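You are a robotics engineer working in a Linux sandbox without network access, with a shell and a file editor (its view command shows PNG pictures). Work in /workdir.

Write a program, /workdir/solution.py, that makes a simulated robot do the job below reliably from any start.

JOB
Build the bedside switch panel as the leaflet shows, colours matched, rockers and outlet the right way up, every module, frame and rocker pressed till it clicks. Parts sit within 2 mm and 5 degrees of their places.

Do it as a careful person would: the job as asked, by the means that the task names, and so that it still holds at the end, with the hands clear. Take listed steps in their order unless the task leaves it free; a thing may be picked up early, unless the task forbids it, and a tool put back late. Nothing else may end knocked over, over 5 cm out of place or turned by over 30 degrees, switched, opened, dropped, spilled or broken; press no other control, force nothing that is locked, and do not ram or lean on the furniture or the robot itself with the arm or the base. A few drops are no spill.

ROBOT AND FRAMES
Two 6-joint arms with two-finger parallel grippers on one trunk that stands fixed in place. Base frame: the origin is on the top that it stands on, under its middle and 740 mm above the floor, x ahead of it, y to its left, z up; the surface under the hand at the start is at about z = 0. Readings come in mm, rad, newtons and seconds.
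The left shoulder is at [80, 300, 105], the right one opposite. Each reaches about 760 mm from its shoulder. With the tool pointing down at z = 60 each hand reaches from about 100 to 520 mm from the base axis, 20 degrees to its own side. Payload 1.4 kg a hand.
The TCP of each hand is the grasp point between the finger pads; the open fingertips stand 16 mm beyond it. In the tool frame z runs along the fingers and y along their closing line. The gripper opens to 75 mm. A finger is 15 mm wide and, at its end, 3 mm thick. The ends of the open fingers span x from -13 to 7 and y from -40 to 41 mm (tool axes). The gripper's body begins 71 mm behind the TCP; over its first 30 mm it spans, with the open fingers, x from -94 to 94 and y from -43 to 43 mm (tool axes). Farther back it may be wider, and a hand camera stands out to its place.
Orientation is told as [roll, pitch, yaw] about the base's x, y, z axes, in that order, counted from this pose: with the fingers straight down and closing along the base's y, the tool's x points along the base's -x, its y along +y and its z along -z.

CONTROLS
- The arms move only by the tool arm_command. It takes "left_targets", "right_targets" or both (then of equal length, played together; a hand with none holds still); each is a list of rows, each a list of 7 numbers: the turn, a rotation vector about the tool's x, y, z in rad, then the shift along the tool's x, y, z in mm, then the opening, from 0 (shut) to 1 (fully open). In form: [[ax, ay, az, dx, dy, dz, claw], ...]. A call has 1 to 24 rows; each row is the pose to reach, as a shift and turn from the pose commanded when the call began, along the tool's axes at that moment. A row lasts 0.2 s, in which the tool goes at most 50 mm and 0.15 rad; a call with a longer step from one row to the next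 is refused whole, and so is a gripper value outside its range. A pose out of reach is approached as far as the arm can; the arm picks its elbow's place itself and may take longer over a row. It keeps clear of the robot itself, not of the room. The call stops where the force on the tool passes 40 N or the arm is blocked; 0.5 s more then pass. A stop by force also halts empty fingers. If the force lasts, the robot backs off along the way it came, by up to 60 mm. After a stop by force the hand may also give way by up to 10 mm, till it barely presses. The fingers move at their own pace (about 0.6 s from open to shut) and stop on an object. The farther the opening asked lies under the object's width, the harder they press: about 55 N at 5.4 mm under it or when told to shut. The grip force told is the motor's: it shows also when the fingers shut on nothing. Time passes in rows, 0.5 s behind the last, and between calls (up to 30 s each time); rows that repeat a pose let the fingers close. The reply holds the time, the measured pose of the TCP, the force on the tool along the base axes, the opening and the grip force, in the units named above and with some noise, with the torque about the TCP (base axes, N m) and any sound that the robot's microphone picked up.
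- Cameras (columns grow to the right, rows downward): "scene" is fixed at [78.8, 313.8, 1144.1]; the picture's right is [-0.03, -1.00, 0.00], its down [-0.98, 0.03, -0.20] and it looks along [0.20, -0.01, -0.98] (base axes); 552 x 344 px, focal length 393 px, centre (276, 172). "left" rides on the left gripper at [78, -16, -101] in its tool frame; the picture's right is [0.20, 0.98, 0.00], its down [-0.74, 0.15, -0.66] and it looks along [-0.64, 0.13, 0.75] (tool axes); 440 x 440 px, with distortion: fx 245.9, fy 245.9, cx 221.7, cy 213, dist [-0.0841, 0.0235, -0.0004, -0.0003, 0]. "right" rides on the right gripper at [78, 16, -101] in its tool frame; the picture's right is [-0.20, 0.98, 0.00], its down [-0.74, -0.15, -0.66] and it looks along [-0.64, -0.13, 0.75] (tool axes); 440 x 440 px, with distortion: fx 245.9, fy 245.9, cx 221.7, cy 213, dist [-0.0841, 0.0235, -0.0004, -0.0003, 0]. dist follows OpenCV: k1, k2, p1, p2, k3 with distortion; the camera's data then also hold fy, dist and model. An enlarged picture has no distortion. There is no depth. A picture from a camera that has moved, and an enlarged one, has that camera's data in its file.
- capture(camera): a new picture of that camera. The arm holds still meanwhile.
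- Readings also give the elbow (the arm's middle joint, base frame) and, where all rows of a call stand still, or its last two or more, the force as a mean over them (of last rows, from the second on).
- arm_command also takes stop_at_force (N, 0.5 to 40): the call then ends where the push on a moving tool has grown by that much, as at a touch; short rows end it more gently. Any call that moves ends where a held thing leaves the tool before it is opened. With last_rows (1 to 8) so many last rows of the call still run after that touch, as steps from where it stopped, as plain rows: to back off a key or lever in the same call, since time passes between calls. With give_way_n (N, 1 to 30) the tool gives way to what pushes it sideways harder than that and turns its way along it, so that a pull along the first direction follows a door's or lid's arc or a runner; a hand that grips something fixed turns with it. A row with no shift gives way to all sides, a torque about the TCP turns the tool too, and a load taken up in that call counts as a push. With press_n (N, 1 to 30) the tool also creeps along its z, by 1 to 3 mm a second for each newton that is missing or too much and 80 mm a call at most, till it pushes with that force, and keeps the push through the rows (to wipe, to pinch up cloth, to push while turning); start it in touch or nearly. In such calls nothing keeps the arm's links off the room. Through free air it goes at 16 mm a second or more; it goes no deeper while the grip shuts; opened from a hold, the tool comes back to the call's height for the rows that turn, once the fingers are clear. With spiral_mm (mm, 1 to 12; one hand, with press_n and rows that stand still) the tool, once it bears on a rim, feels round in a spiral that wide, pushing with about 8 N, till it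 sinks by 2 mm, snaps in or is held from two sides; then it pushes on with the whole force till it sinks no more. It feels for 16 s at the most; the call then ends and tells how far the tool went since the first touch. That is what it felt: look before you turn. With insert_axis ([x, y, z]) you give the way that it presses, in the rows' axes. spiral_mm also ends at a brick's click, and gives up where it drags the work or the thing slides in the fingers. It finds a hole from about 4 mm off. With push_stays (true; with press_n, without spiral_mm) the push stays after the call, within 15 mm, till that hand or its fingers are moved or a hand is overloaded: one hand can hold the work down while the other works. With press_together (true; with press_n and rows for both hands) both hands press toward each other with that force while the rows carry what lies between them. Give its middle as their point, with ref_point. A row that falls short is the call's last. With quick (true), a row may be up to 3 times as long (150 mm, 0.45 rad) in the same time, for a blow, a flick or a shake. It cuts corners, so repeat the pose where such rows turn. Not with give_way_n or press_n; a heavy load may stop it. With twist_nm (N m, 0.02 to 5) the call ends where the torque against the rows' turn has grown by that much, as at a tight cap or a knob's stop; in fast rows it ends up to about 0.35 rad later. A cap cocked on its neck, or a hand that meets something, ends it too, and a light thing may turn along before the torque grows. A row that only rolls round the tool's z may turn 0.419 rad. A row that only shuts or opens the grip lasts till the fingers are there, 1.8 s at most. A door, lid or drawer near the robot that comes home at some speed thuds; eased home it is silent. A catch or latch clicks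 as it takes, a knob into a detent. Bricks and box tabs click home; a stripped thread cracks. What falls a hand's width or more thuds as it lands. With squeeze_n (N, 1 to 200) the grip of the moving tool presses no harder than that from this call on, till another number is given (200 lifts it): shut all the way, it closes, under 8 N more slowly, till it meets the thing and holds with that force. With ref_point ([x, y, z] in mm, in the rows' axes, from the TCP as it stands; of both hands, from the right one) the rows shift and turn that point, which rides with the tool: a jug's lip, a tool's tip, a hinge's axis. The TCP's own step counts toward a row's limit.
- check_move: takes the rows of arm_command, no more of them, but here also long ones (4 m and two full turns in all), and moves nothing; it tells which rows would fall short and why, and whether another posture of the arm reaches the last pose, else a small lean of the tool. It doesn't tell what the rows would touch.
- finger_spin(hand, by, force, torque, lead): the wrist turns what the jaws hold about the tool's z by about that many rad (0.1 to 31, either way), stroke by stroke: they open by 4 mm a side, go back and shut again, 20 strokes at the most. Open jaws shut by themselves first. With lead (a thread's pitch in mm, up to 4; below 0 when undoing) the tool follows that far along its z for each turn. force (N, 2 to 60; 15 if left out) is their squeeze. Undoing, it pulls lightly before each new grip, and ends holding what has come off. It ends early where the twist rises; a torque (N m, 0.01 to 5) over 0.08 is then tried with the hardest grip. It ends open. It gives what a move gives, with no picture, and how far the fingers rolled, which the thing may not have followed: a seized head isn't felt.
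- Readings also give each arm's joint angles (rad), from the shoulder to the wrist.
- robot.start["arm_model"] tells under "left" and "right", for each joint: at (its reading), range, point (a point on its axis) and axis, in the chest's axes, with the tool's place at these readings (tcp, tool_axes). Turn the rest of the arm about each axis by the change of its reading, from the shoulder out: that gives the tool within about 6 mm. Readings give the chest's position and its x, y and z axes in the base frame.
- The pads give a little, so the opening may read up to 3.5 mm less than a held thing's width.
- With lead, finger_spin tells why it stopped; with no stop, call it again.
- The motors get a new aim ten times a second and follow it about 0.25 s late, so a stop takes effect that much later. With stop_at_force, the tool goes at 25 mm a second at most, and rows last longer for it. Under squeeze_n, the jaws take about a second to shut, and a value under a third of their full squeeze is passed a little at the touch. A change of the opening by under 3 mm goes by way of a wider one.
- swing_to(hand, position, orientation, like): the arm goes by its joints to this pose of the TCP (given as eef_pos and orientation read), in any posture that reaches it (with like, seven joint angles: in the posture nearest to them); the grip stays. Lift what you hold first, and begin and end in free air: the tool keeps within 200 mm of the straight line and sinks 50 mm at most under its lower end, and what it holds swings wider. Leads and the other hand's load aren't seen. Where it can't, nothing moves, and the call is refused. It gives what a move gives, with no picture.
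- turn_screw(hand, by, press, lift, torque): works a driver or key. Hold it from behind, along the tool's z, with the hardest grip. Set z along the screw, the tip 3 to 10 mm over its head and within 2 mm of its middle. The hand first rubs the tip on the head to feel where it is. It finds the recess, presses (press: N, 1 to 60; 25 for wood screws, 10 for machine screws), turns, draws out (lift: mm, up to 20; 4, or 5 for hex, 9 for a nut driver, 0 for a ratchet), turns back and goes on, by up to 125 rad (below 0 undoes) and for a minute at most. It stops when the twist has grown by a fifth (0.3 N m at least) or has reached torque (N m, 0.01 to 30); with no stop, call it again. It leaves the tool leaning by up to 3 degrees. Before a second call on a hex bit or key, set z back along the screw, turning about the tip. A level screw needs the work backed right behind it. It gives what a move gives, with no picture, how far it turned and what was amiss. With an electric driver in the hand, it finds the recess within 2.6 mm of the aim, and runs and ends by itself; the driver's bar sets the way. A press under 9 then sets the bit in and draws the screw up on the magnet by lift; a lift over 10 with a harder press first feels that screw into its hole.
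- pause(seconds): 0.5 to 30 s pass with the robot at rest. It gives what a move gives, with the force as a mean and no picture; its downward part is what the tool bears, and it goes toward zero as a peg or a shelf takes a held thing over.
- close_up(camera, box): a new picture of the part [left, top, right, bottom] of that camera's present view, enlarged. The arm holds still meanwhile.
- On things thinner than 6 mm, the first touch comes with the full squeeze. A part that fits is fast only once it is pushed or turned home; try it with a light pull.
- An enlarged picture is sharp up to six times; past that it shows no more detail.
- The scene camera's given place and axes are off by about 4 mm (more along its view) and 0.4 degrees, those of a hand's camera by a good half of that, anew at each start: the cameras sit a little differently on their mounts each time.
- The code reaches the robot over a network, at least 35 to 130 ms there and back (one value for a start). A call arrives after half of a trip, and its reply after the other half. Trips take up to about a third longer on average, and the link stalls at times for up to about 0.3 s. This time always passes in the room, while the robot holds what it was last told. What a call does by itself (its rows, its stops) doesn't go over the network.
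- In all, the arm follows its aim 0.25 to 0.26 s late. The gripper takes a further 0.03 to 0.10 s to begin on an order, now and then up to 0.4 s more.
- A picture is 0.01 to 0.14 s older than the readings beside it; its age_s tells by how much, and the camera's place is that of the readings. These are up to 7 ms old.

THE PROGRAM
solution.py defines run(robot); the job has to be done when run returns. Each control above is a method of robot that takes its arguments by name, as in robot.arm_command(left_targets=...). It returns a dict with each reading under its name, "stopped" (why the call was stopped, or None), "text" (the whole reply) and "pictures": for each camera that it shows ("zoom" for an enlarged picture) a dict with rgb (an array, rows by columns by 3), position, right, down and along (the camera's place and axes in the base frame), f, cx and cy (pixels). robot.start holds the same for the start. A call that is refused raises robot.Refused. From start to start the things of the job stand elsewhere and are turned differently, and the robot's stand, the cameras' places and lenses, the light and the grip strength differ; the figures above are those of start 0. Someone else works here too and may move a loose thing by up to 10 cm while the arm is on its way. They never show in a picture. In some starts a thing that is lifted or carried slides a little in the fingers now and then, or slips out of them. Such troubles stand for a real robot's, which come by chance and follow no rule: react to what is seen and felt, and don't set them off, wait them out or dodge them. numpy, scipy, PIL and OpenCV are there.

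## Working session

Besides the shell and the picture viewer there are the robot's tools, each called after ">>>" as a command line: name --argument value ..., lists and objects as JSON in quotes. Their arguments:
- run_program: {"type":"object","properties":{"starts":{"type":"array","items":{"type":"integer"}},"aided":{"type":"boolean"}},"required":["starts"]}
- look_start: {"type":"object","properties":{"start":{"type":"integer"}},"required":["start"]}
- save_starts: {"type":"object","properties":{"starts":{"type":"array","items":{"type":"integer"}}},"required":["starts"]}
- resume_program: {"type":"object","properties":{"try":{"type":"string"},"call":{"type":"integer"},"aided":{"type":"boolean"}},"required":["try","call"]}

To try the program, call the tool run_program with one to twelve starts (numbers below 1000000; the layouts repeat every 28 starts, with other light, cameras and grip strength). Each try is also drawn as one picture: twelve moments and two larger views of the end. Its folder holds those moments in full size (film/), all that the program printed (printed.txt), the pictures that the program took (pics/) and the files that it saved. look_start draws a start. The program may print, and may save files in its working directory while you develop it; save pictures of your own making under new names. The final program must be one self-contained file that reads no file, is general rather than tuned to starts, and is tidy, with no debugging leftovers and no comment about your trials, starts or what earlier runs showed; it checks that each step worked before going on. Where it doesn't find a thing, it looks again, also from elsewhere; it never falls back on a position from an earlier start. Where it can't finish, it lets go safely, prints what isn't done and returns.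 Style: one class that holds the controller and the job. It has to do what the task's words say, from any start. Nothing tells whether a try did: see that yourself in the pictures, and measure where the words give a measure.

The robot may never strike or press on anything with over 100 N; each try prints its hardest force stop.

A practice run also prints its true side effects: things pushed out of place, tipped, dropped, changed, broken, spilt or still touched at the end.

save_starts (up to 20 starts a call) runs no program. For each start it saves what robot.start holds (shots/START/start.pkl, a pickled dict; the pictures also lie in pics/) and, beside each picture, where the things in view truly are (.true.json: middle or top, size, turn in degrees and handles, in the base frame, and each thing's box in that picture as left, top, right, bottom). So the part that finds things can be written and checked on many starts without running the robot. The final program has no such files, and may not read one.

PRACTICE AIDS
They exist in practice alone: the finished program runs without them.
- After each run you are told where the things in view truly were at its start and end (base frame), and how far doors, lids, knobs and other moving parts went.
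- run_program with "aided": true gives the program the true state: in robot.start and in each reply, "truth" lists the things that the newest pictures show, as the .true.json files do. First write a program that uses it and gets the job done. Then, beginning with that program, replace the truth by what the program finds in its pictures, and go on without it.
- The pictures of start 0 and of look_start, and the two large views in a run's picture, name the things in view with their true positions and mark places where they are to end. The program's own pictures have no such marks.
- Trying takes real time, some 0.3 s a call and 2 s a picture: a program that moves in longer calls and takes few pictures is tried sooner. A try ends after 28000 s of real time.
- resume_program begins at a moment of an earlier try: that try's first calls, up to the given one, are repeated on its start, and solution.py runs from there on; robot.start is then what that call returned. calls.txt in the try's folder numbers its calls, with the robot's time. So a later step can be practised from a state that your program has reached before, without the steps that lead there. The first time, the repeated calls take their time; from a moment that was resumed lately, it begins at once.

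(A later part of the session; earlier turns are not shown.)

```bash
cd /workdir && cat src/p4*.py
```

```text
# -------------------------------------------------------------------------------------- controller

VANTAGE = np.array([0.0, -0.21, 0.01, -0.25, -0.86, 1.83])  # the camera high up, looking down
PARKED = np.array([0.0, -0.45, -0.7, -0.12, 0.0, 0.0])  # the hand drawn up out of the other's way
MAST = np.array([(0, 0, z, 38) for z in range(0, 600, 25)], float)
FEET = [(flat(0, 0), (104, 104, 58))] + [(flat(*ROOT[hand][:2]), (80, 236, 66)) for hand in HANDS]
HOVER = 24.0  # the height over its grasp from which a part is looked at
REGRASP = 4.0  # the effort of putting a part down and taking it up again
FLIP = 10.0  # the same, with a quarter turn onto another face
CRUISE = 88.0  # the height of the hand's lowest point on its way over the kit
HIGH = 190.0  # the same for anywhere else
MARGIN = 55.0  # how far the table is taken to be free beyond the outermost parts
MOST_TROUBLES = 9  # with one part, before the job is given up
DITHER = np.array([1, 1, -1, 1, 1, 1]) * (np.linspace(0.016, 0.001, 20) * (-1) ** np.arange(20))[:, None]
ERRORS = {"left": slice(0, 11), "right": slice(11, 22)}  # each arm's errors in the estimated state
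BOX = slice(22, 25)  # the box's x, y and yaw in it


class PanelBuilder:
    """Drives both arms, keeps track of the kit, and builds the panel."""

    def __init__(self, robot):
        self.robot, self.reply = robot, robot.start
        self.parts, self.bare_box, self.box_found = kit(), box_shape(), False
        self.state = np.r_[np.tile(np.radians([0, 0, 0, 0, 0, 0, 0.12, 0.3, 0, 0, 0]), 2), 0, 0, 0]
        self.doubt = block_diag(*map(arm_doubt, HANDS), np.eye(3))
        self.limits = Record(left=-1000.0, right=1000.0, far=480.0)
        self.active, self.clicked, self.loosened, self.taken_spots = "left", False, [], []
        self.arms, self.random = {}, np.random.default_rng(0)
        for hand in HANDS:
            picture = robot.start["pictures"][hand]
            self.arms[hand] = Record(
                command=None, in_step=False, opening=OPEN, bias=np.zeros(6), load=None,
                shift=None, calibrated=False, parked=False, balks=[],
                lens=make_view(picture, inv(chain(hand, self.posture(hand)).tool) @ camera_pose(picture)))

    # Where the arms are. Postures are joint angles as the motors read them; poses are true ones.

    def posture(self, hand):
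        roll, pitch, yaw = self.reply[f"{hand}_orientation"]
        return solve(hand, pose(rz(yaw) @ ry(pitch) @ rx(roll) @ DOWN, self.reply[f"{hand}_eef_pos"]))

    def width(self, hand):
        return self.reply[f"{hand}_gripper_width"]

    def joint_error(self, hand, q):
        errors = self.state[ERRORS[hand]]
        return errors[:6] + np.r_[0, errors[6:8] * gravity_load(hand, q), 0, 0, 0]

    def true_arm(self, hand, q):
        return chain(hand, q + self.joint_error(hand, q), self.state[ERRORS[hand]][8:])

    def tool(self, hand, q=None):
        return self.true_arm(hand, self.posture(hand) if q is None else q).tool

    def aim(self, hand, T):
        """The posture that puts the tool at T; None if there is none."""
        errors = self.state[ERRORS[hand]]
        q = solve(hand, pose(place=-errors[8:]) @ T)
        if q is None or q[2] < STRAIGHT + 0.2:
            return None
        q = q - self.joint_error(hand, q - errors[:6])
        return q if slack(q) > 0.01 else None

    def reach(self, hand, T, lean=False):
        """As aim, but it must succeed; if need be and allowed, the tool leans outward a little."""
        axis = np.cross(unit((T[:3, 3] - ROOT[hand]) * [1, 1, 0]), UP)
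        for angle in (0, 0.03, 0.06, 0.1) if lean else (0,):
            q = self.aim(hand, nudge(T, np.r_[0, 0, 0, angle * axis]))
            if q is not None:
                return q
        raise RuntimeError(f"the {hand} hand does not reach there")

    # Moving.

    def resync(self, hand):
        """Makes the commanded pose known, by a short swing upward from where the hand is."""
        arm = self.arms[hand]
        arm.command = self.posture(hand) + arm.bias
        q = np.clip(arm.command - [0, 0.05, 0, 0, 0, 0], LOWEST + 0.03, HIGHEST - 0.03)
        T = chain(hand, q).tool
        with suppress(self.robot.Refused):
            self.reply = self.robot.swing_to(
                hand=hand, position=T[:3, 3].tolist(), like=list(self.reply[f"{hand}_joint angles"]),
                orientation=Rotation.from_matrix(T[:3, :3] @ DOWN).as_euler("xyz").tolist())
            arm.command, arm.in_step = q, not self.reply["stopped"]

    def listen(self, hand):
        """A part snaps when it is pressed home, and pops when it comes off again."""
        heard = str(self.reply.get("heard"))
        if "pop" in heard and not self.clicked:
            self.loosened += [part for part in self.parts if part.seated
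                              and norm((self.box @ part.seat - self.tool(hand))[:2, 3]) < 100]
        self.clicked = "pop" not in heard and (self.clicked or "snap" in heard or "click" in heard)

    def targets(self, hand, path):
        """The rows that command these postures."""
        arm, turn, rows = self.arms[hand], np.zeros(3), []
        for q in path:
            shift, short = np.split(gap(pose(), inv(chain(hand, arm.command).tool) @ chain(hand, q).tool), 2)
            turn = min(short, short - 2 * np.pi * unit(short), key=lambda option: norm(option - turn))
            rows.append(np.r_[turn, shift, arm.opening / OPEN].tolist())
        return {f"{hand}_targets": rows}

    def balked(self, hand, path, reply):
        """Whether a reply tells that the robot would meet itself on a path; more room is then kept there."""
        row = re.search(r"row (\d+): the arm would meet", reply["text"])
        if row:
            q = path[int(row[1]) - 1]
            distance = self.room(hand, q, self.outline(hand), self.obstacles(hand)).robot
            self.arms[hand].balks.append((q, max(distance, 0) + 6))
        return bool(row)

    def move(self, hand, path, opening=None):
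        """Plays a list of postures, each for at least one row."""
        arm = self.arms[hand]
        if not arm.in_step:
            self.resync(hand)
        arm.opening, arm.parked = arm.opening if opening is None else min(opening, OPEN), False
        rows = [arm.command]
        for q in path:
            q = np.clip(q + arm.bias, LOWEST + 0.005, HIGHEST - 0.005)
            tools = [chain(hand, between).tool for between in np.linspace(rows[-1], q, 5)]
            steps = 4 * np.array([gap(A, B) for A, B in zip(tools, tools[1:])])
            count = max(norm(steps[:, :3], axis=1).max() / 36, norm(steps[:, 3:], axis=1).max() / 0.135)
            rows += list(np.linspace(rows[-1], q, int(count) + 2)[1:])
        for first in range(1, len(rows), 24):
            batch = rows[first:first + 24]
            self.reply, arm.command = self.robot.arm_command(**self.targets(hand, batch)), batch[-1]
            self.listen(hand)
            trouble = self.reply["stopped"] or next((key for key in self.reply if "out of reach" in key), None)
            if trouble:
                self.balked(hand, batch, self.reply)
                arm.in_step = False
                raise RuntimeError(f"{hand} arm: {trouble}")

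    def grip(self, hand, opening):
        self.move(hand, [self.arms[hand].command - self.arms[hand].bias] * 4, opening)

    def settle(self, hand, T, tolerance=0.5, rounds=2):
        """Brings the tool exactly to T: a fading tremor frees the joints of their friction."""
        arm, q = self.arms[hand], self.reach(hand, T)
        for _ in range(rounds):
            self.move(hand, [q, *(q + DITHER), q, q])
            miss = gap(T, self.tool(hand))
            if norm(miss[:3] * [1, 1, 0.4]) < tolerance:
                break
            arm.bias += 0.7 * (q - self.posture(hand))

    def stroke(self, hand, T, heights, forces, point):
        """Takes the tool through heights above T while it bears down on a point with these forces."""
        per_newton = yielding(hand, self.reach(hand, T), point)
        path = [self.reach(hand, lifted(T, height)) + force * per_newton
                for height, force in zip(*np.broadcast_arrays(heights, forces))]
        self.move(hand, path + path[-1:] * 2)

    # Keeping clear.

    def outline(self, hand, opening=0):
        """Balls in the tool frame around the hand, opened at least so far, and around what it holds."""
        arm = self.arms[hand]
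        balls = hand_balls(hand, round(max(opening, self.width(hand))))
        return np.r_[balls, np.c_[apply(arm.held, arm.load.corners), np.zeros(8)]] if arm.load else balls

    def cruise(self):
        return max([CRUISE] + [apply(part.pose, part.corners)[:, 2].max() + 20 for part in self.loose()])

    def obstacles(self, hand, parked=False):
        """Balls around the camera mast and the other arm, as it stands or once it is parked."""
        other = HANDS[hand == "left"]
        arm = self.true_arm(other, PARKED if parked else self.posture(other))
        return np.concatenate([MAST, *arm_balls(arm, hand_balls(other, OPEN))])

    def room(self, hand, q, balls, obstacles, blocks=()):
        """The hand's distances: from the robot, from the blocks, from the sides and the far edge of the
        kit's area, and from the table (height: of all of it; bulk: of all but the fingers)."""
        wrist, upper, fore = arm_balls(self.true_arm(hand, q), balls)
        x, y, z, radius = np.r_[wrist, upper[-1:]].T
        high = z - radius > HIGH - 10
        left = np.where(high, max(self.limits.left, 400), self.limits.left)
        right = np.where(high, min(self.limits.right, -400), self.limits.right)
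        side, far = (np.minimum(left - y, y - right) - radius).min(), (self.limits.far + 0.4 * z - x - radius).min()
        as_read = arm_balls(chain(hand, q), balls)
        robot = min(ball_distance(*as_read[:2]), *(block_distance(as_read[0], *foot) for foot in FEET),
                    ball_distance(wrist, upper) + 5, ball_distance(np.r_[wrist, upper], obstacles) - 10,
                    ball_distance(fore, obstacles))
        robot -= sum(extra * np.exp(-4 * norm(q - balk) ** 2) for balk, extra in self.arms[hand].balks)
        return Record(robot=robot, blocks=min((block_distance(wrist, *block) for block in blocks), default=np.inf),
                      side=side, far=far, least=min(robot, side, far),
                      height=(z - radius).min(), bulk=(z - radius)[radius > 2].min())

    def way_out(self, hand, q, room):
        """Postures that lead from q straight up to cruising height, and then away from what is near."""
        def shifted(step):
            near = solve(hand, pose(place=step) @ chain(hand, path[-1]).tool)
            if near is None or near[2] < STRAIGHT + 0.2:
                near = path[-1] - [0, 0.04, 0, 0, 0, 0]
            return np.clip(near, LOWEST + 0.03, HIGHEST - 0.03)

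        path = [q]
        height = self.cruise() if self.limits.right < self.tool(hand, q)[1, 3] < self.limits.left else HIGH
        while room(path[-1]).height < height and len(path) < 15:
            path.append(shifted(UP * min(18, height + 1 - room(path[-1]).height)))
        while room(path[-1]).least < 12 and len(path) < 25:
            best = max(map(shifted, 20 * np.r_[np.eye(3), -np.eye(3)[:2]]), key=lambda near: room(near).least)
            if room(best).least < room(path[-1]).least + 2:
                break
            path.append(best)
        return path

    def route(self, hand, start, goal, balls):
        """The way up from one posture, and the way across and down to another, bent till it is clear."""
        def room(q):
            return self.room(hand, q, balls, obstacles)

        def lacks(postures):
            return np.array([max(0, wanted - r.least, cruise - 4 - r.height) for r in map(room, postures)])

        def cost(postures, lack):
            return lack.sum() + 20 * (np.diff(postures, axis=0) ** 2).sum()

        obstacles, cruise, random = self.obstacles(hand), self.cruise(), self.random
        out, back = self.way_out(hand, start, room), self.way_out(hand, goal, room)
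        wanted = min(10, room(out[-1]).least, room(back[-1]).least) - 2
        path = np.linspace(out[-1], back[-1], int(np.abs(out[-1] - back[-1]).max() / 0.12) + 3)
        lack, along = lacks(path), np.linspace(0, 1, len(path))
        for _ in range(300):
            if lack.max() < 1:
                break
            bump = np.interp(along, (0, along[1:-1][lack[1:-1].argmax()], 1), (0, 1, 0)) ** random.uniform(0.5, 3)
            change = random.normal(0, [1, 1, 1, 1, 1, 3]) * random.choice([0.03, 0.15]) * (random.random(6) < 0.6)
            trial = np.clip(path + bump[:, None] * change, LOWEST + 0.01, HIGHEST - 0.01)
            trial_lack = lacks(trial)
            if cost(trial, trial_lack) < cost(path, lack):
                path, lack = trial, trial_lack
        if lack.max() > 8:
            raise RuntimeError(f"there is no clear way for the {hand} arm")
        return out[1:], [*path[1:], *back[-2::-1], goal]

    def travel(self, hand, goal, opening=None, depth=0.0):
        """Moves to a posture in free air, once the robot agrees to the way and to going down by a depth there.

        An empty hand may change its opening once it is up.
        """
        if not self.arms[hand].in_step:
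            self.resync(hand)
        balls, low = self.outline(hand, opening or 0), solve(hand, lifted(chain(hand, goal).tool, -depth))
        for _ in range(4):
            up, onward = self.route(hand, self.posture(hand), goal, balls)
            path = thinned(np.array(up + onward + ([] if low is None else [low])), 24)
            if not self.balked(hand, path, self.robot.check_move(**self.targets(hand, path))):
                break
            if min(self.room(hand, q, balls, self.obstacles(hand)).robot for q in path[-2:]) < -2:
                raise RuntimeError("the arm would meet the robot there")
        if opening is not None and up:
            self.move(hand, up)
            up = []
        self.move(hand, up + onward, opening)

    def park(self, hand):
        self.travel(hand, PARKED)
        self.arms[hand].parked = True

    def make_room(self, hand):
        """Hands the work to this arm, and parks the other if it has worked or is over the kit."""
        other = HANDS[hand == "left"]
        over = self.box_found and self.limits.right - 120 < self.tool(other)[1, 3] < self.limits.left + 120
        if not self.arms[other].parked and (over or other == self.active):
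            self.park(other)
        self.active = hand
```

```bash
cd /workdir && cat src/p5*.py
```

```text
    # Looking.

    def lens(self, hand, q):
        """The hand's camera at posture q, without a picture."""
        return Record(**{**vars(self.arms[hand].lens), "T": self.tool(hand, q) @ self.arms[hand].lens.T})

    def look(self, hand, centre=None, radius=None):
        """A picture from the hand's camera; given a centre, a close-up of the ball around it."""
        arm, q = self.arms[hand], self.posture(hand)
        if centre is None:
            picture = self.robot.capture(camera=hand)["pictures"][hand]
        else:
            lens = self.lens(hand, q)
            half = np.clip(lens.f * radius / norm(centre - lens.T[:3, 3]), 40, lens.size.min() / 2 - 1)
            middle = np.clip(project(lens, centre), half, lens.size - half)
            box = [int(edge) for edge in np.r_[middle - half, middle + half]]
            picture = self.robot.close_up(camera=hand, box=box)["pictures"]["zoom"]
        view = make_view(picture, inv(chain(hand, q).tool) @ camera_pose(picture))
        view.T[:3, 3] += 0 if arm.shift is None else arm.shift
        solids = hand_solids(self.width(hand))
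        view.hand, view.mount, view.hand_shape, view.hidden = hand, view.T, shape(solids), hidden_by(view, solids)
        view.close_ups = []
        self.align(view)
        return view

    def enlarged(self, view, points):
        """A close-up that shows these points of the newest view, taken now unless there is one already."""
        for close_up in view.close_ups:
            if in_sight(close_up, points).all():
                return close_up
        middle = points.mean(axis=0)
        view.close_ups.append(self.look(view.hand, middle, max(0.37 * norm(middle - view.T[:3, 3]), 80)))
        return view.close_ups[-1]

    def align(self, view):
        """Sets the newest view where the present estimate puts the hand."""
        view.tool = self.tool(view.hand)
        view.T, view.fingers = view.tool @ view.mount, [(view.hand_shape, view.tool)]

    def measure_mount(self, hand):
        """Finds from a picture of the open fingers how the camera really sits on the hand."""
        view = self.look(hand, apply(self.tool(hand), (-10, 0, -8)), 68)
        seen = fit(view, view.hand_shape, view.tool, spread(view.tool, 2.2, 0.002), rounds=4)
        if seen.score > 0.3:
            self.arms[hand].shift = -(inv(view.tool) @ seen.T)[:3, 3]

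    @property
    def box(self):
        return flat(*self.state[BOX])

    def panel(self):
        """The shape of the box with the parts that have clicked home."""
        return joined([(self.bare_box, np.eye(4))] + [(part.shape, part.seat) for part in self.parts if part.seated])

    def uncertainty(self, view, T, is_box=False):
        """How errors of the state would shift a thing at T as the view shows it, and that shift's covariance."""
        errors = self.state[ERRORS[view.hand]]
        H = np.zeros((6, len(self.state)))
        H[:, ERRORS[view.hand]] = -sensitivity(view.hand, self.posture(view.hand) + errors[:6], T[:3, 3] - errors[8:])
        H[[0, 1, 5], BOX] = np.eye(3) * is_box
        return H, H @ self.doubt @ H.T + spread(T, 1.0, 0.006, view.tool[:3, 3])

    def learn(self, view, seen):
        """Refines the estimate of the box and of the arm's errors from a fit; gives the box as seen."""
        H, covariance = self.uncertainty(view, self.box, is_box=True)
        gain, in_hand = self.doubt @ H.T @ inv(covariance + seen.covariance), inv(view.tool) @ seen.T
        self.state += gain @ gap(self.box, seen.T)
        self.doubt -= gain @ H @ self.doubt
        self.arms[view.hand].calibrated = True
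        self.align(view)
        for part in self.parts:
            self.update_pose(part)
        return view.tool @ in_hand

    def sight_box(self, view, others=()):
        """Measures the box where it is expected; None if it doesn't show there."""
        self.doubt[BOX, BOX] += np.diag([1.0, 1.0, 0.004]) ** 2
        covariance = self.uncertainty(view, self.box, is_box=True)[1]
        seen = fit(view, self.panel(), self.box, covariance, [*view.fingers, *others], rounds=4)
        return self.learn(view, seen) if seen.score > 0.42 and seen.length > 450 else None

    def find_box(self, view):
        """Searches a whole picture for the box."""
        model, yaws = self.panel(), np.arange(-np.pi, 0, 0.09)
        guesses = candidates(view, skin(model, BOX_SIZE, 3.0, 0.05), 6, yaws, 3, view.T[1, 3], 520)
        fits = [fit(view, model, T, spread(T, (18, 6, 6), (0.03, 0.03, 0.05)), view.fingers, rounds=4, limit=300)
                for _, guess in guesses for T in (guess, guess @ flat(0, 0, np.pi))]
        fits = [seen for seen in fits if seen.score > 0.45 and seen.length > 700]
        if fits:
            best = max(fits, key=lambda seen: seen.score)
            self.state[BOX] = *best.T[:2, 3], yaw_of(best.T)
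            self.doubt[BOX, :] = self.doubt[:, BOX] = 0
            self.doubt[BOX, BOX] = np.diag([100, 100, 0.3]) ** 2
            self.box_found = True
            self.learn(view, best)

    def surroundings(self, part, near, reach):
        """The shapes and poses of the known things around a place, but for this part."""
        things = [(other.shape, other.pose) for other in self.loose()
                  if other is not part and norm(other.pose[:2, 3] - near[:2]) < reach + other.size[1] / 2]
        by_box = block_distance(np.array([(*near[:2], 5, reach)]), self.box, BOX_SIZE) < 0
        return things + [(self.panel(), self.box)] * int(by_box)

    def recognise(self, view, part, guess, shift, turn, lean=0.003):
        """Measures a part that lies near the guess, give or take a shift, a turn and a lean; None if it doesn't."""
        def rated(seen):
            """A frame's hole shows what it lies on, and only a part's face has a pattern to go by."""
            seen.patterned = seen.T[2, 2] > 0.7 and (part.kind != "frame" or lean < 0.01)
            seen.alike = likeness(view, part, seen.T) if seen.patterned else 0.56
            seen.merit = 2 * seen.score + seen.alike
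            return seen

        def fitted(T, tilt):
            own = spread(pose(place=T[:3, 3]), (shift, shift, 0.3 + 30 * lean), (tilt, tilt, turn), apply(T, part.middle))
            return rated(fit(view, part.shape, T, self.uncertainty(view, T)[1] + own, others, limit=300))

        others = view.fingers + self.surroundings(part, apply(guess, part.middle), 70)
        first = fitted(guess, lean)
        if lean > 0.01:
            lying = fitted(levelled(part, first.T), 0.05 if part.kind == "module" else 0.01)
            first = lying if lying.merit > first.merit - 0.15 else first
        turned = [first.T @ flat(0, 0, k * QUARTER) for k in range(1, 4 // len(part.turns)) if first.patterned]
        seen = max([first] + [rated(fit(view, part.shape, T, spread(T, 1.5, 0.02), others, limit=300))
                              for T in turned if likeness(view, part, T) > 0.25], key=lambda seen: seen.merit)
        rivals = [likeness(view, other, seen.T) for other in self.parts if seen.patterned and other.size == part.size]
        if seen.score < 0.37 or seen.merit < 1.3 or seen.alike < max([0.3] + rivals) - 0.02:
            return None
        level = seen.T[2, 2] > 0.995 and seen.T[2, 3] < 9
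        return Record(part=part, merit=seen.merit, hand=view.hand, q=self.posture(view.hand), level=level,
                      eye=view.mount[:3, 3], T=inv(view.tool) @ seen.T, seen=seen.T)

    def note(self, sighting):
        """Takes a sighting as a part's pose; it may show that the part lies in its place in the box."""
        part = sighting.part
        part.placed, part.box = self.in_place(part, inv(self.box) @ sighting.seen), None
        part.pose, part.sighting = None, None if part.placed else sighting
        self.update_pose(part)

    def in_place(self, part, T):
        misses = [gap(part.seat @ flat(0, 0, turn * QUARTER), T) for turn in part.turns]
        return any(norm(miss[:2]) < 2.5 and miss[2] < part.rim - 2 and norm(miss[3:]) < 0.12 for miss in misses)

    def lose(self, part, near):
        part.last_seen, part.pose, part.sighting, part.placed = near, None, None, False

    def update_pose(self, part):
        """Puts a part where it was last seen; one that stands on the table is put on it along that line of sight."""
        if part.sighting:
            tool = self.tool(part.sighting.hand, part.sighting.q)
            eye, T = apply(tool, part.sighting.eye), tool @ part.sighting.T
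            ray = apply(T, part.face * UP) - eye
            part.pose = flat(*(eye + ray * (part.face - eye[2]) / ray[2])[:2], yaw_of(T)) if part.sighting.level else T

    def loose(self):
        return [part for part in self.parts if part.pose is not None]

    def blocks(self, but=None):
        """The poses and sizes of what stands on the table."""
        box = [(self.box, (*BOX_SIZE[:2], 20)), (self.box, (347, 89, PLATE))]
        box += [(self.box @ part.seat, part.size) for part in self.parts if part.seated]
        return box + [(part.pose, part.size) for part in self.loose() if part is not but] + self.taken_spots

    def occupied(self, T):
        return any(block_distance(np.array([[*T[:2, 3], 5, 8]]), *block) < 0 for block in self.blocks())

    def scan(self, view):
        """Searches a whole picture for missing parts that stand on the table, and checks each find in a close-up."""
        missing = [part for part in self.parts if part.pose is None and not part.placed]
        frames = [part for part in missing if part.kind == "frame"]
        sightings = []
        for part in [part for part in missing if part.kind != "frame"] + frames[:1]:
            yaws = np.arange(0, 2 * np.pi / len(part.turns), np.pi / 12)
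            for score, guess in candidates(view, part.skin, 3, yaws, 6, self.box[1, 3], 440):
                corners = apply(guess, np.c_[rect(0, 0, *np.add(part.size[:2], 10)), np.full(4, part.face)])
                if score > 0.42 and not self.occupied(guess) and in_sight(view, corners).all():
                    sightings.append(self.recognise(self.enlarged(view, corners), part, guess, 4, 0.15))
        for sighting in sorted(filter(None, sightings), key=lambda sighting: -sighting.merit):
            if sighting.part.kind == "frame":
                sighting.part = next((frame for frame in frames if frame.pose is None), frames[0])
            if sighting.part.pose is None and not self.occupied(sighting.seen):
                self.note(sighting)

    def hunt(self, view, part, near, reach):
        """Searches a whole picture for a part that may lie any way up around a place; None if it doesn't show."""
        scene = joined([(self.bare_box, lifted(self.box, -100))] + self.surroundings(part, near, 1.5 * reach))
        sightings = [self.recognise(self.enlarged(view, apply(guess, part.corners)), part, guess, 4, 0.12, 0.12)
                     for guess in stray_poses(view, part, scene, near, reach, 6)
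                     if in_sight(view, apply(guess, part.corners)).mean() > 0.7]
        return max(filter(None, sightings), key=lambda sighting: sighting.merit, default=None)

    def vantage(self, hands, cells, weights):
        """The high posture from which one of these hands sees the most of the weighted cells."""
        options = []
        for hand in hands:
            balls, obstacles = self.outline(hand, OPEN), self.obstacles(hand, parked=True)
            for side, turn, pitch in product((1, -1), np.arange(-1.2, 1.3, 0.2), (0, 0.16)):
                q = VANTAGE * [1, 1, 1, 1, side, side] + [turn + self.random.uniform(-0.1, 0.1), 0, pitch, pitch, 0, 0]
                if self.room(hand, q, balls, obstacles).least > 10:
                    lens = self.lens(hand, q)
                    pixels = project(lens, cells)
                    shown = within(lens, pixels, 25) & (pixels[:, 1] < 170 + 0.5 * np.abs(pixels[:, 0] - 220))
                    shown &= norm(cells[:, :2] - lens.T[:2, 3], axis=1) < 360
                    gain = (weights * shown).sum() * (1.0 if hand == self.active else 0.6)
                    options.append((gain, hand, q, shown))
        return max(options, key=lambda option: option[0])[1:]

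    def overviews(self, count, hands=HANDS, near=None):
        """Whole pictures of the table, or of a place on it, from one high posture after another."""
        cells = np.stack(np.meshgrid(np.arange(50, 610, 25), np.arange(-500, 900, 25), 20), axis=-1).reshape(-1, 3)
        unseen = np.ones(len(cells))
        for _ in range(count):
            if near is not None:
                weights = np.exp(-norm(cells[:, :2] - near[:2], axis=1) / 70)
            elif self.box_found:
                weights = np.abs(cells[:, 1] - self.box[1, 3]) < 400
            else:
                weights = (np.abs(cells[:, 0] - 270) < 100) & (np.abs(cells[:, 1] - 200) < 400)
            hand, q, shown = self.vantage(hands, cells, weights * unseen)
            unseen[shown] *= 0.15
            arm = self.arms[hand]
            self.make_room(hand)
            self.travel(hand, q, None if arm.load else OPEN if arm.shift is None else 0)
            if arm.shift is None and not arm.load:
                self.measure_mount(hand)
                self.grip(hand, 0)
            view = self.look(hand)
            view.tones = tones(view)
            if not self.box_found or self.sight_box(view) is None:
                self.find_box(view)
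            if self.box_found:
                yield view

    def survey(self):
        """Finds the box and the parts."""
        for view in self.overviews(12):
            self.scan(view)
            self.set_limits()
            if len(self.loose()) == len(self.parts):
                break

    def search(self, part):
        """Looks for a part around the place where it was last seen, and then all over the table."""
        for near, count in ((part.last_seen, 0 if part.last_seen is None else 4), (None, 10)):
            for tries, view in enumerate(self.overviews(count, near=near)):
                self.scan(view)
                if part.pose is None and near is not None:
                    sighting = self.hunt(view, part, near, 150 + 30 * tries)
                    if sighting:
                        self.note(sighting)
                if part.pose is not None or part.placed:
                    return
        raise RuntimeError("it is nowhere to be seen")

    def set_limits(self):
        """The hands keep to the area that the kit takes up, as nothing else is known to be free."""
        y = [part.pose[1, 3] for part in self.loose()] + [self.box[1, 3] - 250, self.box[1, 3] + 250]
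        x = [part.pose[0, 3] for part in self.loose() if part.kind == "frame"] + [self.box[0, 3] + 150]
        self.limits = Record(left=max(y) + MARGIN, right=min(y) - MARGIN, far=max(x) + 48)
```

```bash
cd /workdir && cat src/p6*.py
```

```text
    # Choosing grasps and places.

    def effort(self, hand, T, rise, balls, obstacles, blocks=(), force=0.0):
        """How awkward it is to work at T and up to a rise above it; infinite where it can't be done."""
        low = self.aim(hand, T)
        high = None if low is None else self.aim(hand, lifted(T, rise))
        if high is None:
            return np.inf
        tight = min(slack(low), slack(high), slack(low + force * yielding(hand, low, T[:3, 3])) + 0.05)
        room = self.room(hand, low, balls, obstacles, blocks)
        inside = min(self.limits.left - T[1, 3], T[1, 3] - self.limits.right, MARGIN)
        if tight < 0.045 or room.robot < 1.5 or room.blocks < -5 or room.bulk < 6 or room.side < inside - MARGIN - 10:
            return np.inf
        return (3 * lean_of(T) + 8 * max(0, 0.15 - tight) + 0.2 * max(0, 12 - min(room.robot, room.blocks))
                + 3 * max(0, 1.5 - room.blocks) + 0.3 * max(0, -room.side, -room.far))

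    def seating(self, hand, part, grip, width, obstacles):
        """The least effort to seat a part with the tool at pose grip on it, and the part's pose in the box then.

        The fingers must close square on it, and keep off the side on which it has a neighbour.
        """
        tilt, closing = np.arctan2(-grip[2, 0], -grip[2, 2]), np.abs(grip[:3, 1])
        square = closing[1] > 0.995 or (closing[0] > 0.995 and part.size[0] > 40)
        options = [(np.inf, None)]
        if square and -0.48 < tilt < 0.63 and apply(grip, TIP)[:, 2].min() > part.grip - 5:
            for goal in (part.seat @ flat(0, 0, turn * QUARTER) for turn in part.turns):
                if (goal @ grip - part.seat)[0, 3] > -25:
                    effort = self.effort(hand, self.box @ goal @ grip, part.entry + 10, hand_balls(hand, width),
                                         obstacles, force=22)
                    options.append((effort + 3 * abs(tilt), goal))
        return min(options, key=lambda option: option[0])

    def ways(self, part):
        """Each hand and grasp for a part, with the effort that is left once it is held so: by the best way
        (rest), and by way of the table (detour). What has been tried on this part counts against them."""
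        ways = []
        for hand in HANDS:
            obstacles = self.obstacles(hand, parked=True)
            for grasp in part.grasps:
                toll = sum(0.3 + 2 * np.exp(-norm(gap(way.grasp.T, grasp.T)[3:]) / 0.4)
                           for way in part.tried if way.hand == hand) + 0.7 * (hand != self.active)
                ways.append(Record(hand=hand, grasp=grasp, obstacles=obstacles, toll=toll,
                                   rest=toll + self.seating(hand, part, grasp.T, grasp.width, obstacles)[0]))
        least = min(way.rest for way in ways)
        if least == np.inf:
            raise RuntimeError("no hand reaches its place")
        for way in ways:
            way.detour = way.toll + least + REGRASP + FLIP * way.grasp.flips
            way.rest = min(way.rest, way.detour)
        return ways

    def best_way(self, ways, T, blocks, bound=np.inf, skews=SKEWS):
        """The way to pick up a part at T that leaves the least effort in all, if that is under the bound.

        A grasp may be skew, the more so across a narrow side; it then serves only to move the part.
        """
        blocks = [(P, size) for P, size in blocks if norm(P[:2, 3] - T[:2, 3]) < 190 + size[0] / 2]
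        ways = [way for way in ways if T[2, :3] @ way.grasp.T[:3, 2] < -0.55]
        best = None
        for (yaw, roll), way in product(skews, ways):
            rest = way.detour + 1 + 4 * abs(yaw) + 10 * abs(roll) if yaw or roll else way.rest
            G = T @ way.grasp.T
            if rest + 3 * lean_of(G) - abs(3 * roll) >= bound or (way.grasp.width > 22 and (roll or abs(yaw) > 0.5)):
                continue
            pad, along = apply(G, PAD), unit(np.cross(G[:3, 1], UP))
            G = pose(place=pad) @ nudge(flat(0, 0, yaw), np.r_[0, 0, 0, roll * along]) @ pose(place=-pad) @ G
            for spare, toll in ((20, 0), (10, 2)):
                opening = round(min(way.grasp.width + spare + 30 * abs(yaw), OPEN))
                if rest + toll + 3 * lean_of(G) < bound:
                    effort = rest + toll + self.effort(way.hand, G, HOVER, hand_balls(way.hand, opening),
                                                       way.obstacles, blocks)
                    if effort < bound:
                        bound, best = effort, Record(**vars(way), grip=inv(T) @ G, opening=opening, effort=effort)
        return best

    def free_spot(self, hand, ways):
        """How to put the held part down for a better grasp: its pose when let go, and when it has settled."""
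        arm, blocks, obstacles = self.arms[hand], self.blocks(), self.obstacles(hand, parked=True)
        part, grip, balls = arm.load, inv(arm.held), hand_balls(hand, round(self.width(hand) + 18))
        radius, onward = np.hypot(*part.size[:2]) / 2 + 22, min(ways, key=lambda way: way.rest).hand
        spots = [(x, y) for x in np.arange(135, self.limits.far - radius, 35)
                 for y in np.arange(self.limits.right + MARGIN, self.limits.left - MARGIN, 35)
                 if min(block_distance(np.array([(x, y, 5, radius)]), *block) for block in blocks) > 0]
        spots.sort(key=lambda spot: sum(abs(norm(spot - ROOT[user][:2]) - 330) for user in (hand, onward))
                   + 0.3 * norm(spot - (self.box @ part.seat)[:2, 3]))
        for landing in landings(part, grip):
            usable = [way for way in ways if landing.stance[2] @ way.grasp.T[:3, 2] < -0.6]
            least = min(way.rest + 3 * lean_of(landing.stance @ way.grasp.T[:3, :3]) for way in usable)
            best, bound = None, least + 9
            for count, (x, y) in enumerate(spots):
                if best and bound < least + 3 * lean_of(landing.turn @ grip[:3, :3]) + 0.15 * count + 0.3:
                    break
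                for yaw in np.arange(0, 2 * np.pi, np.pi / 8):
                    T, settled = (resting(part, rz(yaw) @ R, x, y) for R in (landing.turn, landing.stance))
                    effort = self.effort(hand, T @ grip, HOVER, balls, obstacles, blocks)
                    if effort + least < bound:
                        effort += abs(self.aim(hand, T @ grip)[5]) / 4
                        way = self.best_way(usable, settled, blocks, bound - effort, SKEWS[:1])
                        best, bound = ((T, settled), effort + way.effort) if way else (best, bound)
            if best:
                return best
        raise RuntimeError("there is no free spot for it")

    # The steps of the job.

    def take(self, part):
        """Picks a part up, unless it turns out to lie otherwise than was thought."""
        way, expected = self.best_way(self.ways(part), part.pose, self.blocks(but=part)), part.pose
        if way is None:
            self.lose(part, apply(expected, part.middle))
            raise RuntimeError("there is no grasp for it")
        hand, arm = way.hand, self.arms[way.hand]
        if not arm.calibrated:
            any(arm.calibrated for _ in self.overviews(4, [hand], self.box[:3, 3]))
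            return
        self.make_room(hand)
        part.tried.append(way)
        self.travel(hand, self.reach(hand, lifted(expected @ way.grip, HOVER)), way.opening, HOVER)
        seen = self.sight_part(hand, part)
        change = None if part.pose is None else gap(expected @ way.grip, part.pose @ way.grip)
        if change is None or norm(change[:3]) > 15 or norm(change[3:]) > 0.25:
            return
        T = seen @ way.grip
        self.settle(hand, lifted(T, 14), tolerance=1.5)
        self.stroke(hand, T, np.linspace(12, 0, 7), 0.8, T[:3, 3])
        if gap(T, self.tool(hand))[2] > 4:
            raise RuntimeError("the fingers met something")
        self.grip(hand, 0)
        if abs(self.width(hand) - way.grasp.width) > 8.5:
            self.grip(hand, way.opening)
            raise RuntimeError("the fingers missed it")
        arm.load, arm.width, arm.source, arm.insertions = part, self.width(hand), seen, 0
        arm.held = arm.taken = inv(self.tool(hand)) @ T @ inv(way.grasp.T)
        self.lose(part, apply(seen, part.middle))
        self.stroke(hand, T, np.linspace(4, HOVER, 4), 0, T[:3, 3])
        self.sight_load(hand, self.surroundings(part, part.last_seen, 100))

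    def sight_part(self, hand, part):
        """Measures a loose part from close by; gives its pose as seen from there, if it is found."""
        guess, middle = part.pose, apply(part.pose, part.middle)
        view = self.look(hand, middle, part.size[1] / 2 + 40)
        if guess[2, 2] == 1:
            sighting = self.recognise(view, part, guess, 4, 0.08)
        else:
            sighting = self.recognise(view, part, guess, 5, 0.12, 0.1)
        if sighting is None:
            view = self.look(hand)
            view.tones = tones(view)
            sighting = self.hunt(view, part, middle, 100)
        if sighting is None:
            return self.lose(part, middle)
        self.note(sighting)
        return sighting.seen

    def sight_load(self, hand, others):
        """Measures how the held part sits in the fingers, where it may have slid; gives the close-up."""
        def attempt(step, shift, turn):
            T = view.tool @ pose(place=PAD) @ nudge(pose(), np.r_[0, 0, 0, step]) @ pose(place=-PAD) @ arm.taken
            covariance = spread(pose(view.tool[:3, :3], T[:3, 3]), shift, turn, apply(view.tool, PAD))
            return fit(view, arm.load.shape, T, covariance, view.fingers + others, limit=300)

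        arm = self.arms[hand]
        view = self.look(hand, (self.tool(hand) @ arm.held)[:3, 3], 60 + 0.4 * arm.load.size[1])
        seen = attempt((0, 0, 0), (1.5, 1, 1.5), (0.015, 0.02, 0.015))
        for step in ((0, 0, 0), (0, 0, 0.2), (0, 0, -0.2), (0, 0.3, 0), (0, -0.3, 0)):
            if seen.score < 0.5 or not any(step):
                slid = attempt(step, (6, 1, 5), (0.03, 0.12, 0.07))
                seen = max(seen, Record(**vars(slid), slid=True), key=lambda s: s.score - 0.06 * hasattr(s, "slid"))
        if seen.score < 0.32:
            arm.insertions += 1
            raise RuntimeError("it doesn't show in the hand")
        arm.held = inv(view.tool) @ seen.T
        arm.taken = arm.held if hasattr(seen, "slid") else arm.taken
        return view

    def put_down(self, hand, spot, settled):
        """Lowers the held part to a spot till it bears on something, and lets go."""
        arm, part = self.arms[hand], self.arms[hand].load
        T = spot @ inv(arm.held)
        self.travel(hand, self.reach(hand, lifted(T, HOVER), lean=True), depth=HOVER)
        self.stroke(hand, T, np.linspace(HOVER - 3, -3, 10), np.linspace(0, 3, 10), spot[:3, 3])
        if gap(T, self.tool(hand))[2] > 8 and spot is not arm.source and len(self.taken_spots) < 3:
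            self.taken_spots.append((flat(*spot[:2, 3]), (70, 70, 36)))
            raise RuntimeError("the spot for it is not free")
        self.stroke(hand, self.tool(hand), [0], 0.5, spot[:3, 3])
        self.let_go(hand, 18)
        part.pose = settled

    def let_go(self, hand, wider):
        self.grip(hand, self.arms[hand].width + wider)
        self.arms[hand].load = None

    def line_up(self, hand, goal, box):
        """Brings the held part just over its place, by close-ups of both; gives the box as seen from there."""
        arm = self.arms[hand]
        for attempt in range(5):
            self.settle(hand, lifted(box @ goal @ inv(arm.held), arm.load.entry + 5))
            view = self.sight_load(hand, [(self.panel(), box)])
            held = view.tool @ arm.held
            seen = fit(view, self.panel(), box, spread(box, 2, 0.01, held[:3, 3]),
                       view.fingers + [(arm.load.shape, held)])
            if seen.score < 0.42:
                raise RuntimeError("the box is not where it was")
            box, miss = seen.T, gap(seen.T @ goal, held)
            if norm(miss[:2]) < 0.5 + 0.1 * attempt and norm(miss[3:]) < 0.03:
                break
        return box

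    def insert(self, hand, goal):
        """Lowers the held part into its place, presses a module in as far as the grip allows, and lets go."""
        arm, part = self.arms[hand], self.arms[hand].load
        arm.insertions += 1
        self.travel(hand, self.reach(hand, lifted(self.box @ goal @ inv(arm.held), part.entry + 16), lean=True))
        view = self.sight_load(hand, [(self.panel(), self.box)])
        box = self.sight_box(view, [(part.shape, view.tool @ arm.held)])
        if box is None:
            self.box_found = False
            raise RuntimeError("the box is not where it was")
        self.clicked, lowest = False, max(part.rim - 6, part.rest - 1)
        heights = np.r_[np.arange(part.entry + 4, lowest, -1.1), lowest, lowest]
        for _ in range(3):
            box = self.line_up(hand, goal, box)
            T, centre = box @ goal @ inv(arm.held), (box @ goal)[:3, 3]
            self.stroke(hand, T, heights, np.r_[np.full(len(heights) - 2, 0.5), 1.5, 3], centre)
            if self.clicked or gap(T, self.tool(hand))[2] < part.rim - 2.5:
                break
            self.stroke(hand, T, [part.rim, part.entry + 5], 0, centre)
        else:
            raise RuntimeError("it doesn't go in")
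        if part.kind == "module":
            self.stroke(hand, T, np.r_[np.linspace(lowest, part.rest, 5), np.linspace(part.rest, 0, 8)],
                        np.r_[np.full(5, 3), np.linspace(4, 24, 8)], centre)
            self.stroke(hand, T, max(gap(T, self.tool(hand))[2], 0), [8, 3, 1], centre)
        self.let_go(hand, 8.5)
        part.placed, part.box = True, box
        self.stroke(hand, T, [6, 12, 18], 0, centre)
        part.seated = self.clicked and part.kind == "module"

    def approach(self, part, box):
        """Brings a hand over a part that lies in its place; gives the hand and its pose on the part."""
        def effort(option):
            hand, grip = option
            T = box @ part.seat @ grip
            return (self.effort(hand, T, 16, hand_balls(hand, part.span), self.obstacles(hand, parked=True), force=25)
                    + (3 * norm(gap(self.tool(hand), T)[3:]) if hand == self.active else 20))

        turns = range(4) if part.size[0] > 40 else (0, 2)
        grips = [finger_pose(turn, tilt, part.face) for turn in turns for tilt in TILTS[:6]]
        hand, grip = min(product(HANDS, grips), key=effort)
        over = lifted(box @ part.seat @ grip, 16)
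        self.make_room(hand)
        step = gap(self.tool(hand), over)
        if norm(step[:2]) > 45 or norm(step[3:]) > 0.45:
            self.travel(hand, self.reach(hand, over), part.span)
        self.move(hand, [self.reach(hand, over)], part.span)
        return hand, grip

    def inspect(self, hand, part):
        """Looks whether a part lies in its place. One that was pressed hard and lies flush is home."""
        guess = lifted(self.box @ part.seat, part.rest / 2)
        view = self.look(hand, guess[:3, 3], 60 + 0.4 * part.size[1])
        box = self.sight_box(view, [(part.shape, guess)])
        if box is None:
            self.box_found = False
            raise RuntimeError("the box is not where it was")
        sighting = self.recognise(view, part, lifted(box @ part.seat, part.rest / 2), 2, 0.05, 0.08)
        if sighting is None:
            self.lose(part, guess[:3, 3])
        elif self.in_place(part, inv(box) @ sighting.seen):
            part.box = box
            part.seated = part.presses > 2 and gap(box @ part.seat, sighting.seen)[2] < 1.5
        else:
            self.note(sighting)

    def press(self, part, force):
        """Presses on a part that lies in its place; without a measure of the box from close by, it looks first."""
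        hand, grip = self.approach(part, self.box if part.box is None else part.box)
        if part.box is None:
            return self.inspect(hand, part)
        T, centre = part.box @ part.seat @ grip, (part.box @ part.seat)[:3, 3]
        self.settle(hand, lifted(T, 14), tolerance=2)
        self.stroke(hand, T, np.r_[np.linspace(12, 3, 5), np.linspace(3, 0, 6)],
                    np.r_[np.zeros(5), np.linspace(3, force, 6)], centre)
        self.stroke(hand, T, [0, 0, 0, 8, 16], [force / 2, force / 5, 0, 0, 0], centre)
        part.presses, part.box, part.seated = part.presses + 1, None, part.seated or self.clicked
        return None

    def deliver(self, hand):
        """Takes the held part to its place, or to the table if it needs another grasp."""
        arm = self.arms[hand]
        ways = self.ways(arm.load)
        effort, goal = self.seating(hand, arm.load, inv(arm.held), round(arm.width), self.obstacles(hand))
        if effort < min(way.detour - way.toll for way in ways) + 1 and arm.insertions < 3:
            self.insert(hand, goal)
        else:
            self.put_down(hand, *self.free_spot(hand, ways))

    def advance(self, part):
        """Takes the next step toward seating a part."""
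        hand, arm = self.active, self.arms[self.active]
        if arm.load and self.width(hand) < arm.width - 8:
            arm.load = None
            self.lose(part, self.tool(hand)[:3, 3] * [1, 1, 0] + 30 * UP)
        if not self.box_found:
            any(self.overviews(6, [hand] if arm.load else HANDS, self.box[:3, 3]))
        elif arm.load:
            self.deliver(hand)
        elif part.placed:
            self.press(part, 30 if part.presses else 22)
        elif part.pose is None:
            self.search(part)
        else:
            self.take(part)

    def choose_frame(self, part):
        """Frames are alike: this gang gets the loose one that lies farthest toward its end of the box."""
        frames = [other for other in self.loose() if other.kind == "frame"]
        other = min(frames, key=lambda frame: (inv(self.box) @ frame.pose)[0, 3], default=part)
        part.pose, part.sighting, other.pose, other.sighting = other.pose, other.sighting, part.pose, part.sighting

    def seat(self, part):
        """Works on a part till it has clicked home, or till too much has gone wrong."""
        self.clicked, troubles = False, 0
        if part.kind == "frame":
            self.choose_frame(part)
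        for _ in range(60):
            try:
                self.advance(part)
            except (RuntimeError, self.robot.Refused) as trouble:
                print(f"{part.name}: {trouble}")
                troubles += 1
            if part.seated or troubles > MOST_TROUBLES:
                break

    def build(self):
        """Seats the parts in their order, and presses again on any that may have been pulled loose meanwhile."""
        for _ in range(3):
            with suppress(RuntimeError, self.robot.Refused):
                self.survey()
                break
        for part in self.parts:
            self.seat(part)
            if not part.seated:
                return
            loosened, self.loosened = self.loosened, []
            for other in self.parts:
                covered = any(top.seated and top.kind == "rocker" and top.seat[0, 3] == other.seat[0, 3]
                              for top in self.parts if other.kind == "module")
                if any(other is one for one in loosened) and not covered:
                    with suppress(RuntimeError, self.robot.Refused):
                        other.box = self.box
                        self.press(other, 22)

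    def finish(self):
        """Puts back what is still held, withdraws, and tells what is left undone."""
        arm = self.arms[self.active]
        for _ in range(3):
            with suppress(RuntimeError, self.robot.Refused):
                if arm.load:
                    self.put_down(self.active, arm.source, arm.source)
                self.travel(self.active, self.vantage([self.active], self.box[None, :3, 3], 1)[1], 0)
                break
        undone = [part.name for part in self.parts if not part.seated]
        print("Not done: " + ", ".join(undone) if undone else "The panel is built.")


def run(robot):
    builder = PanelBuilder(robot)
    builder.build()
    builder.finish()
```

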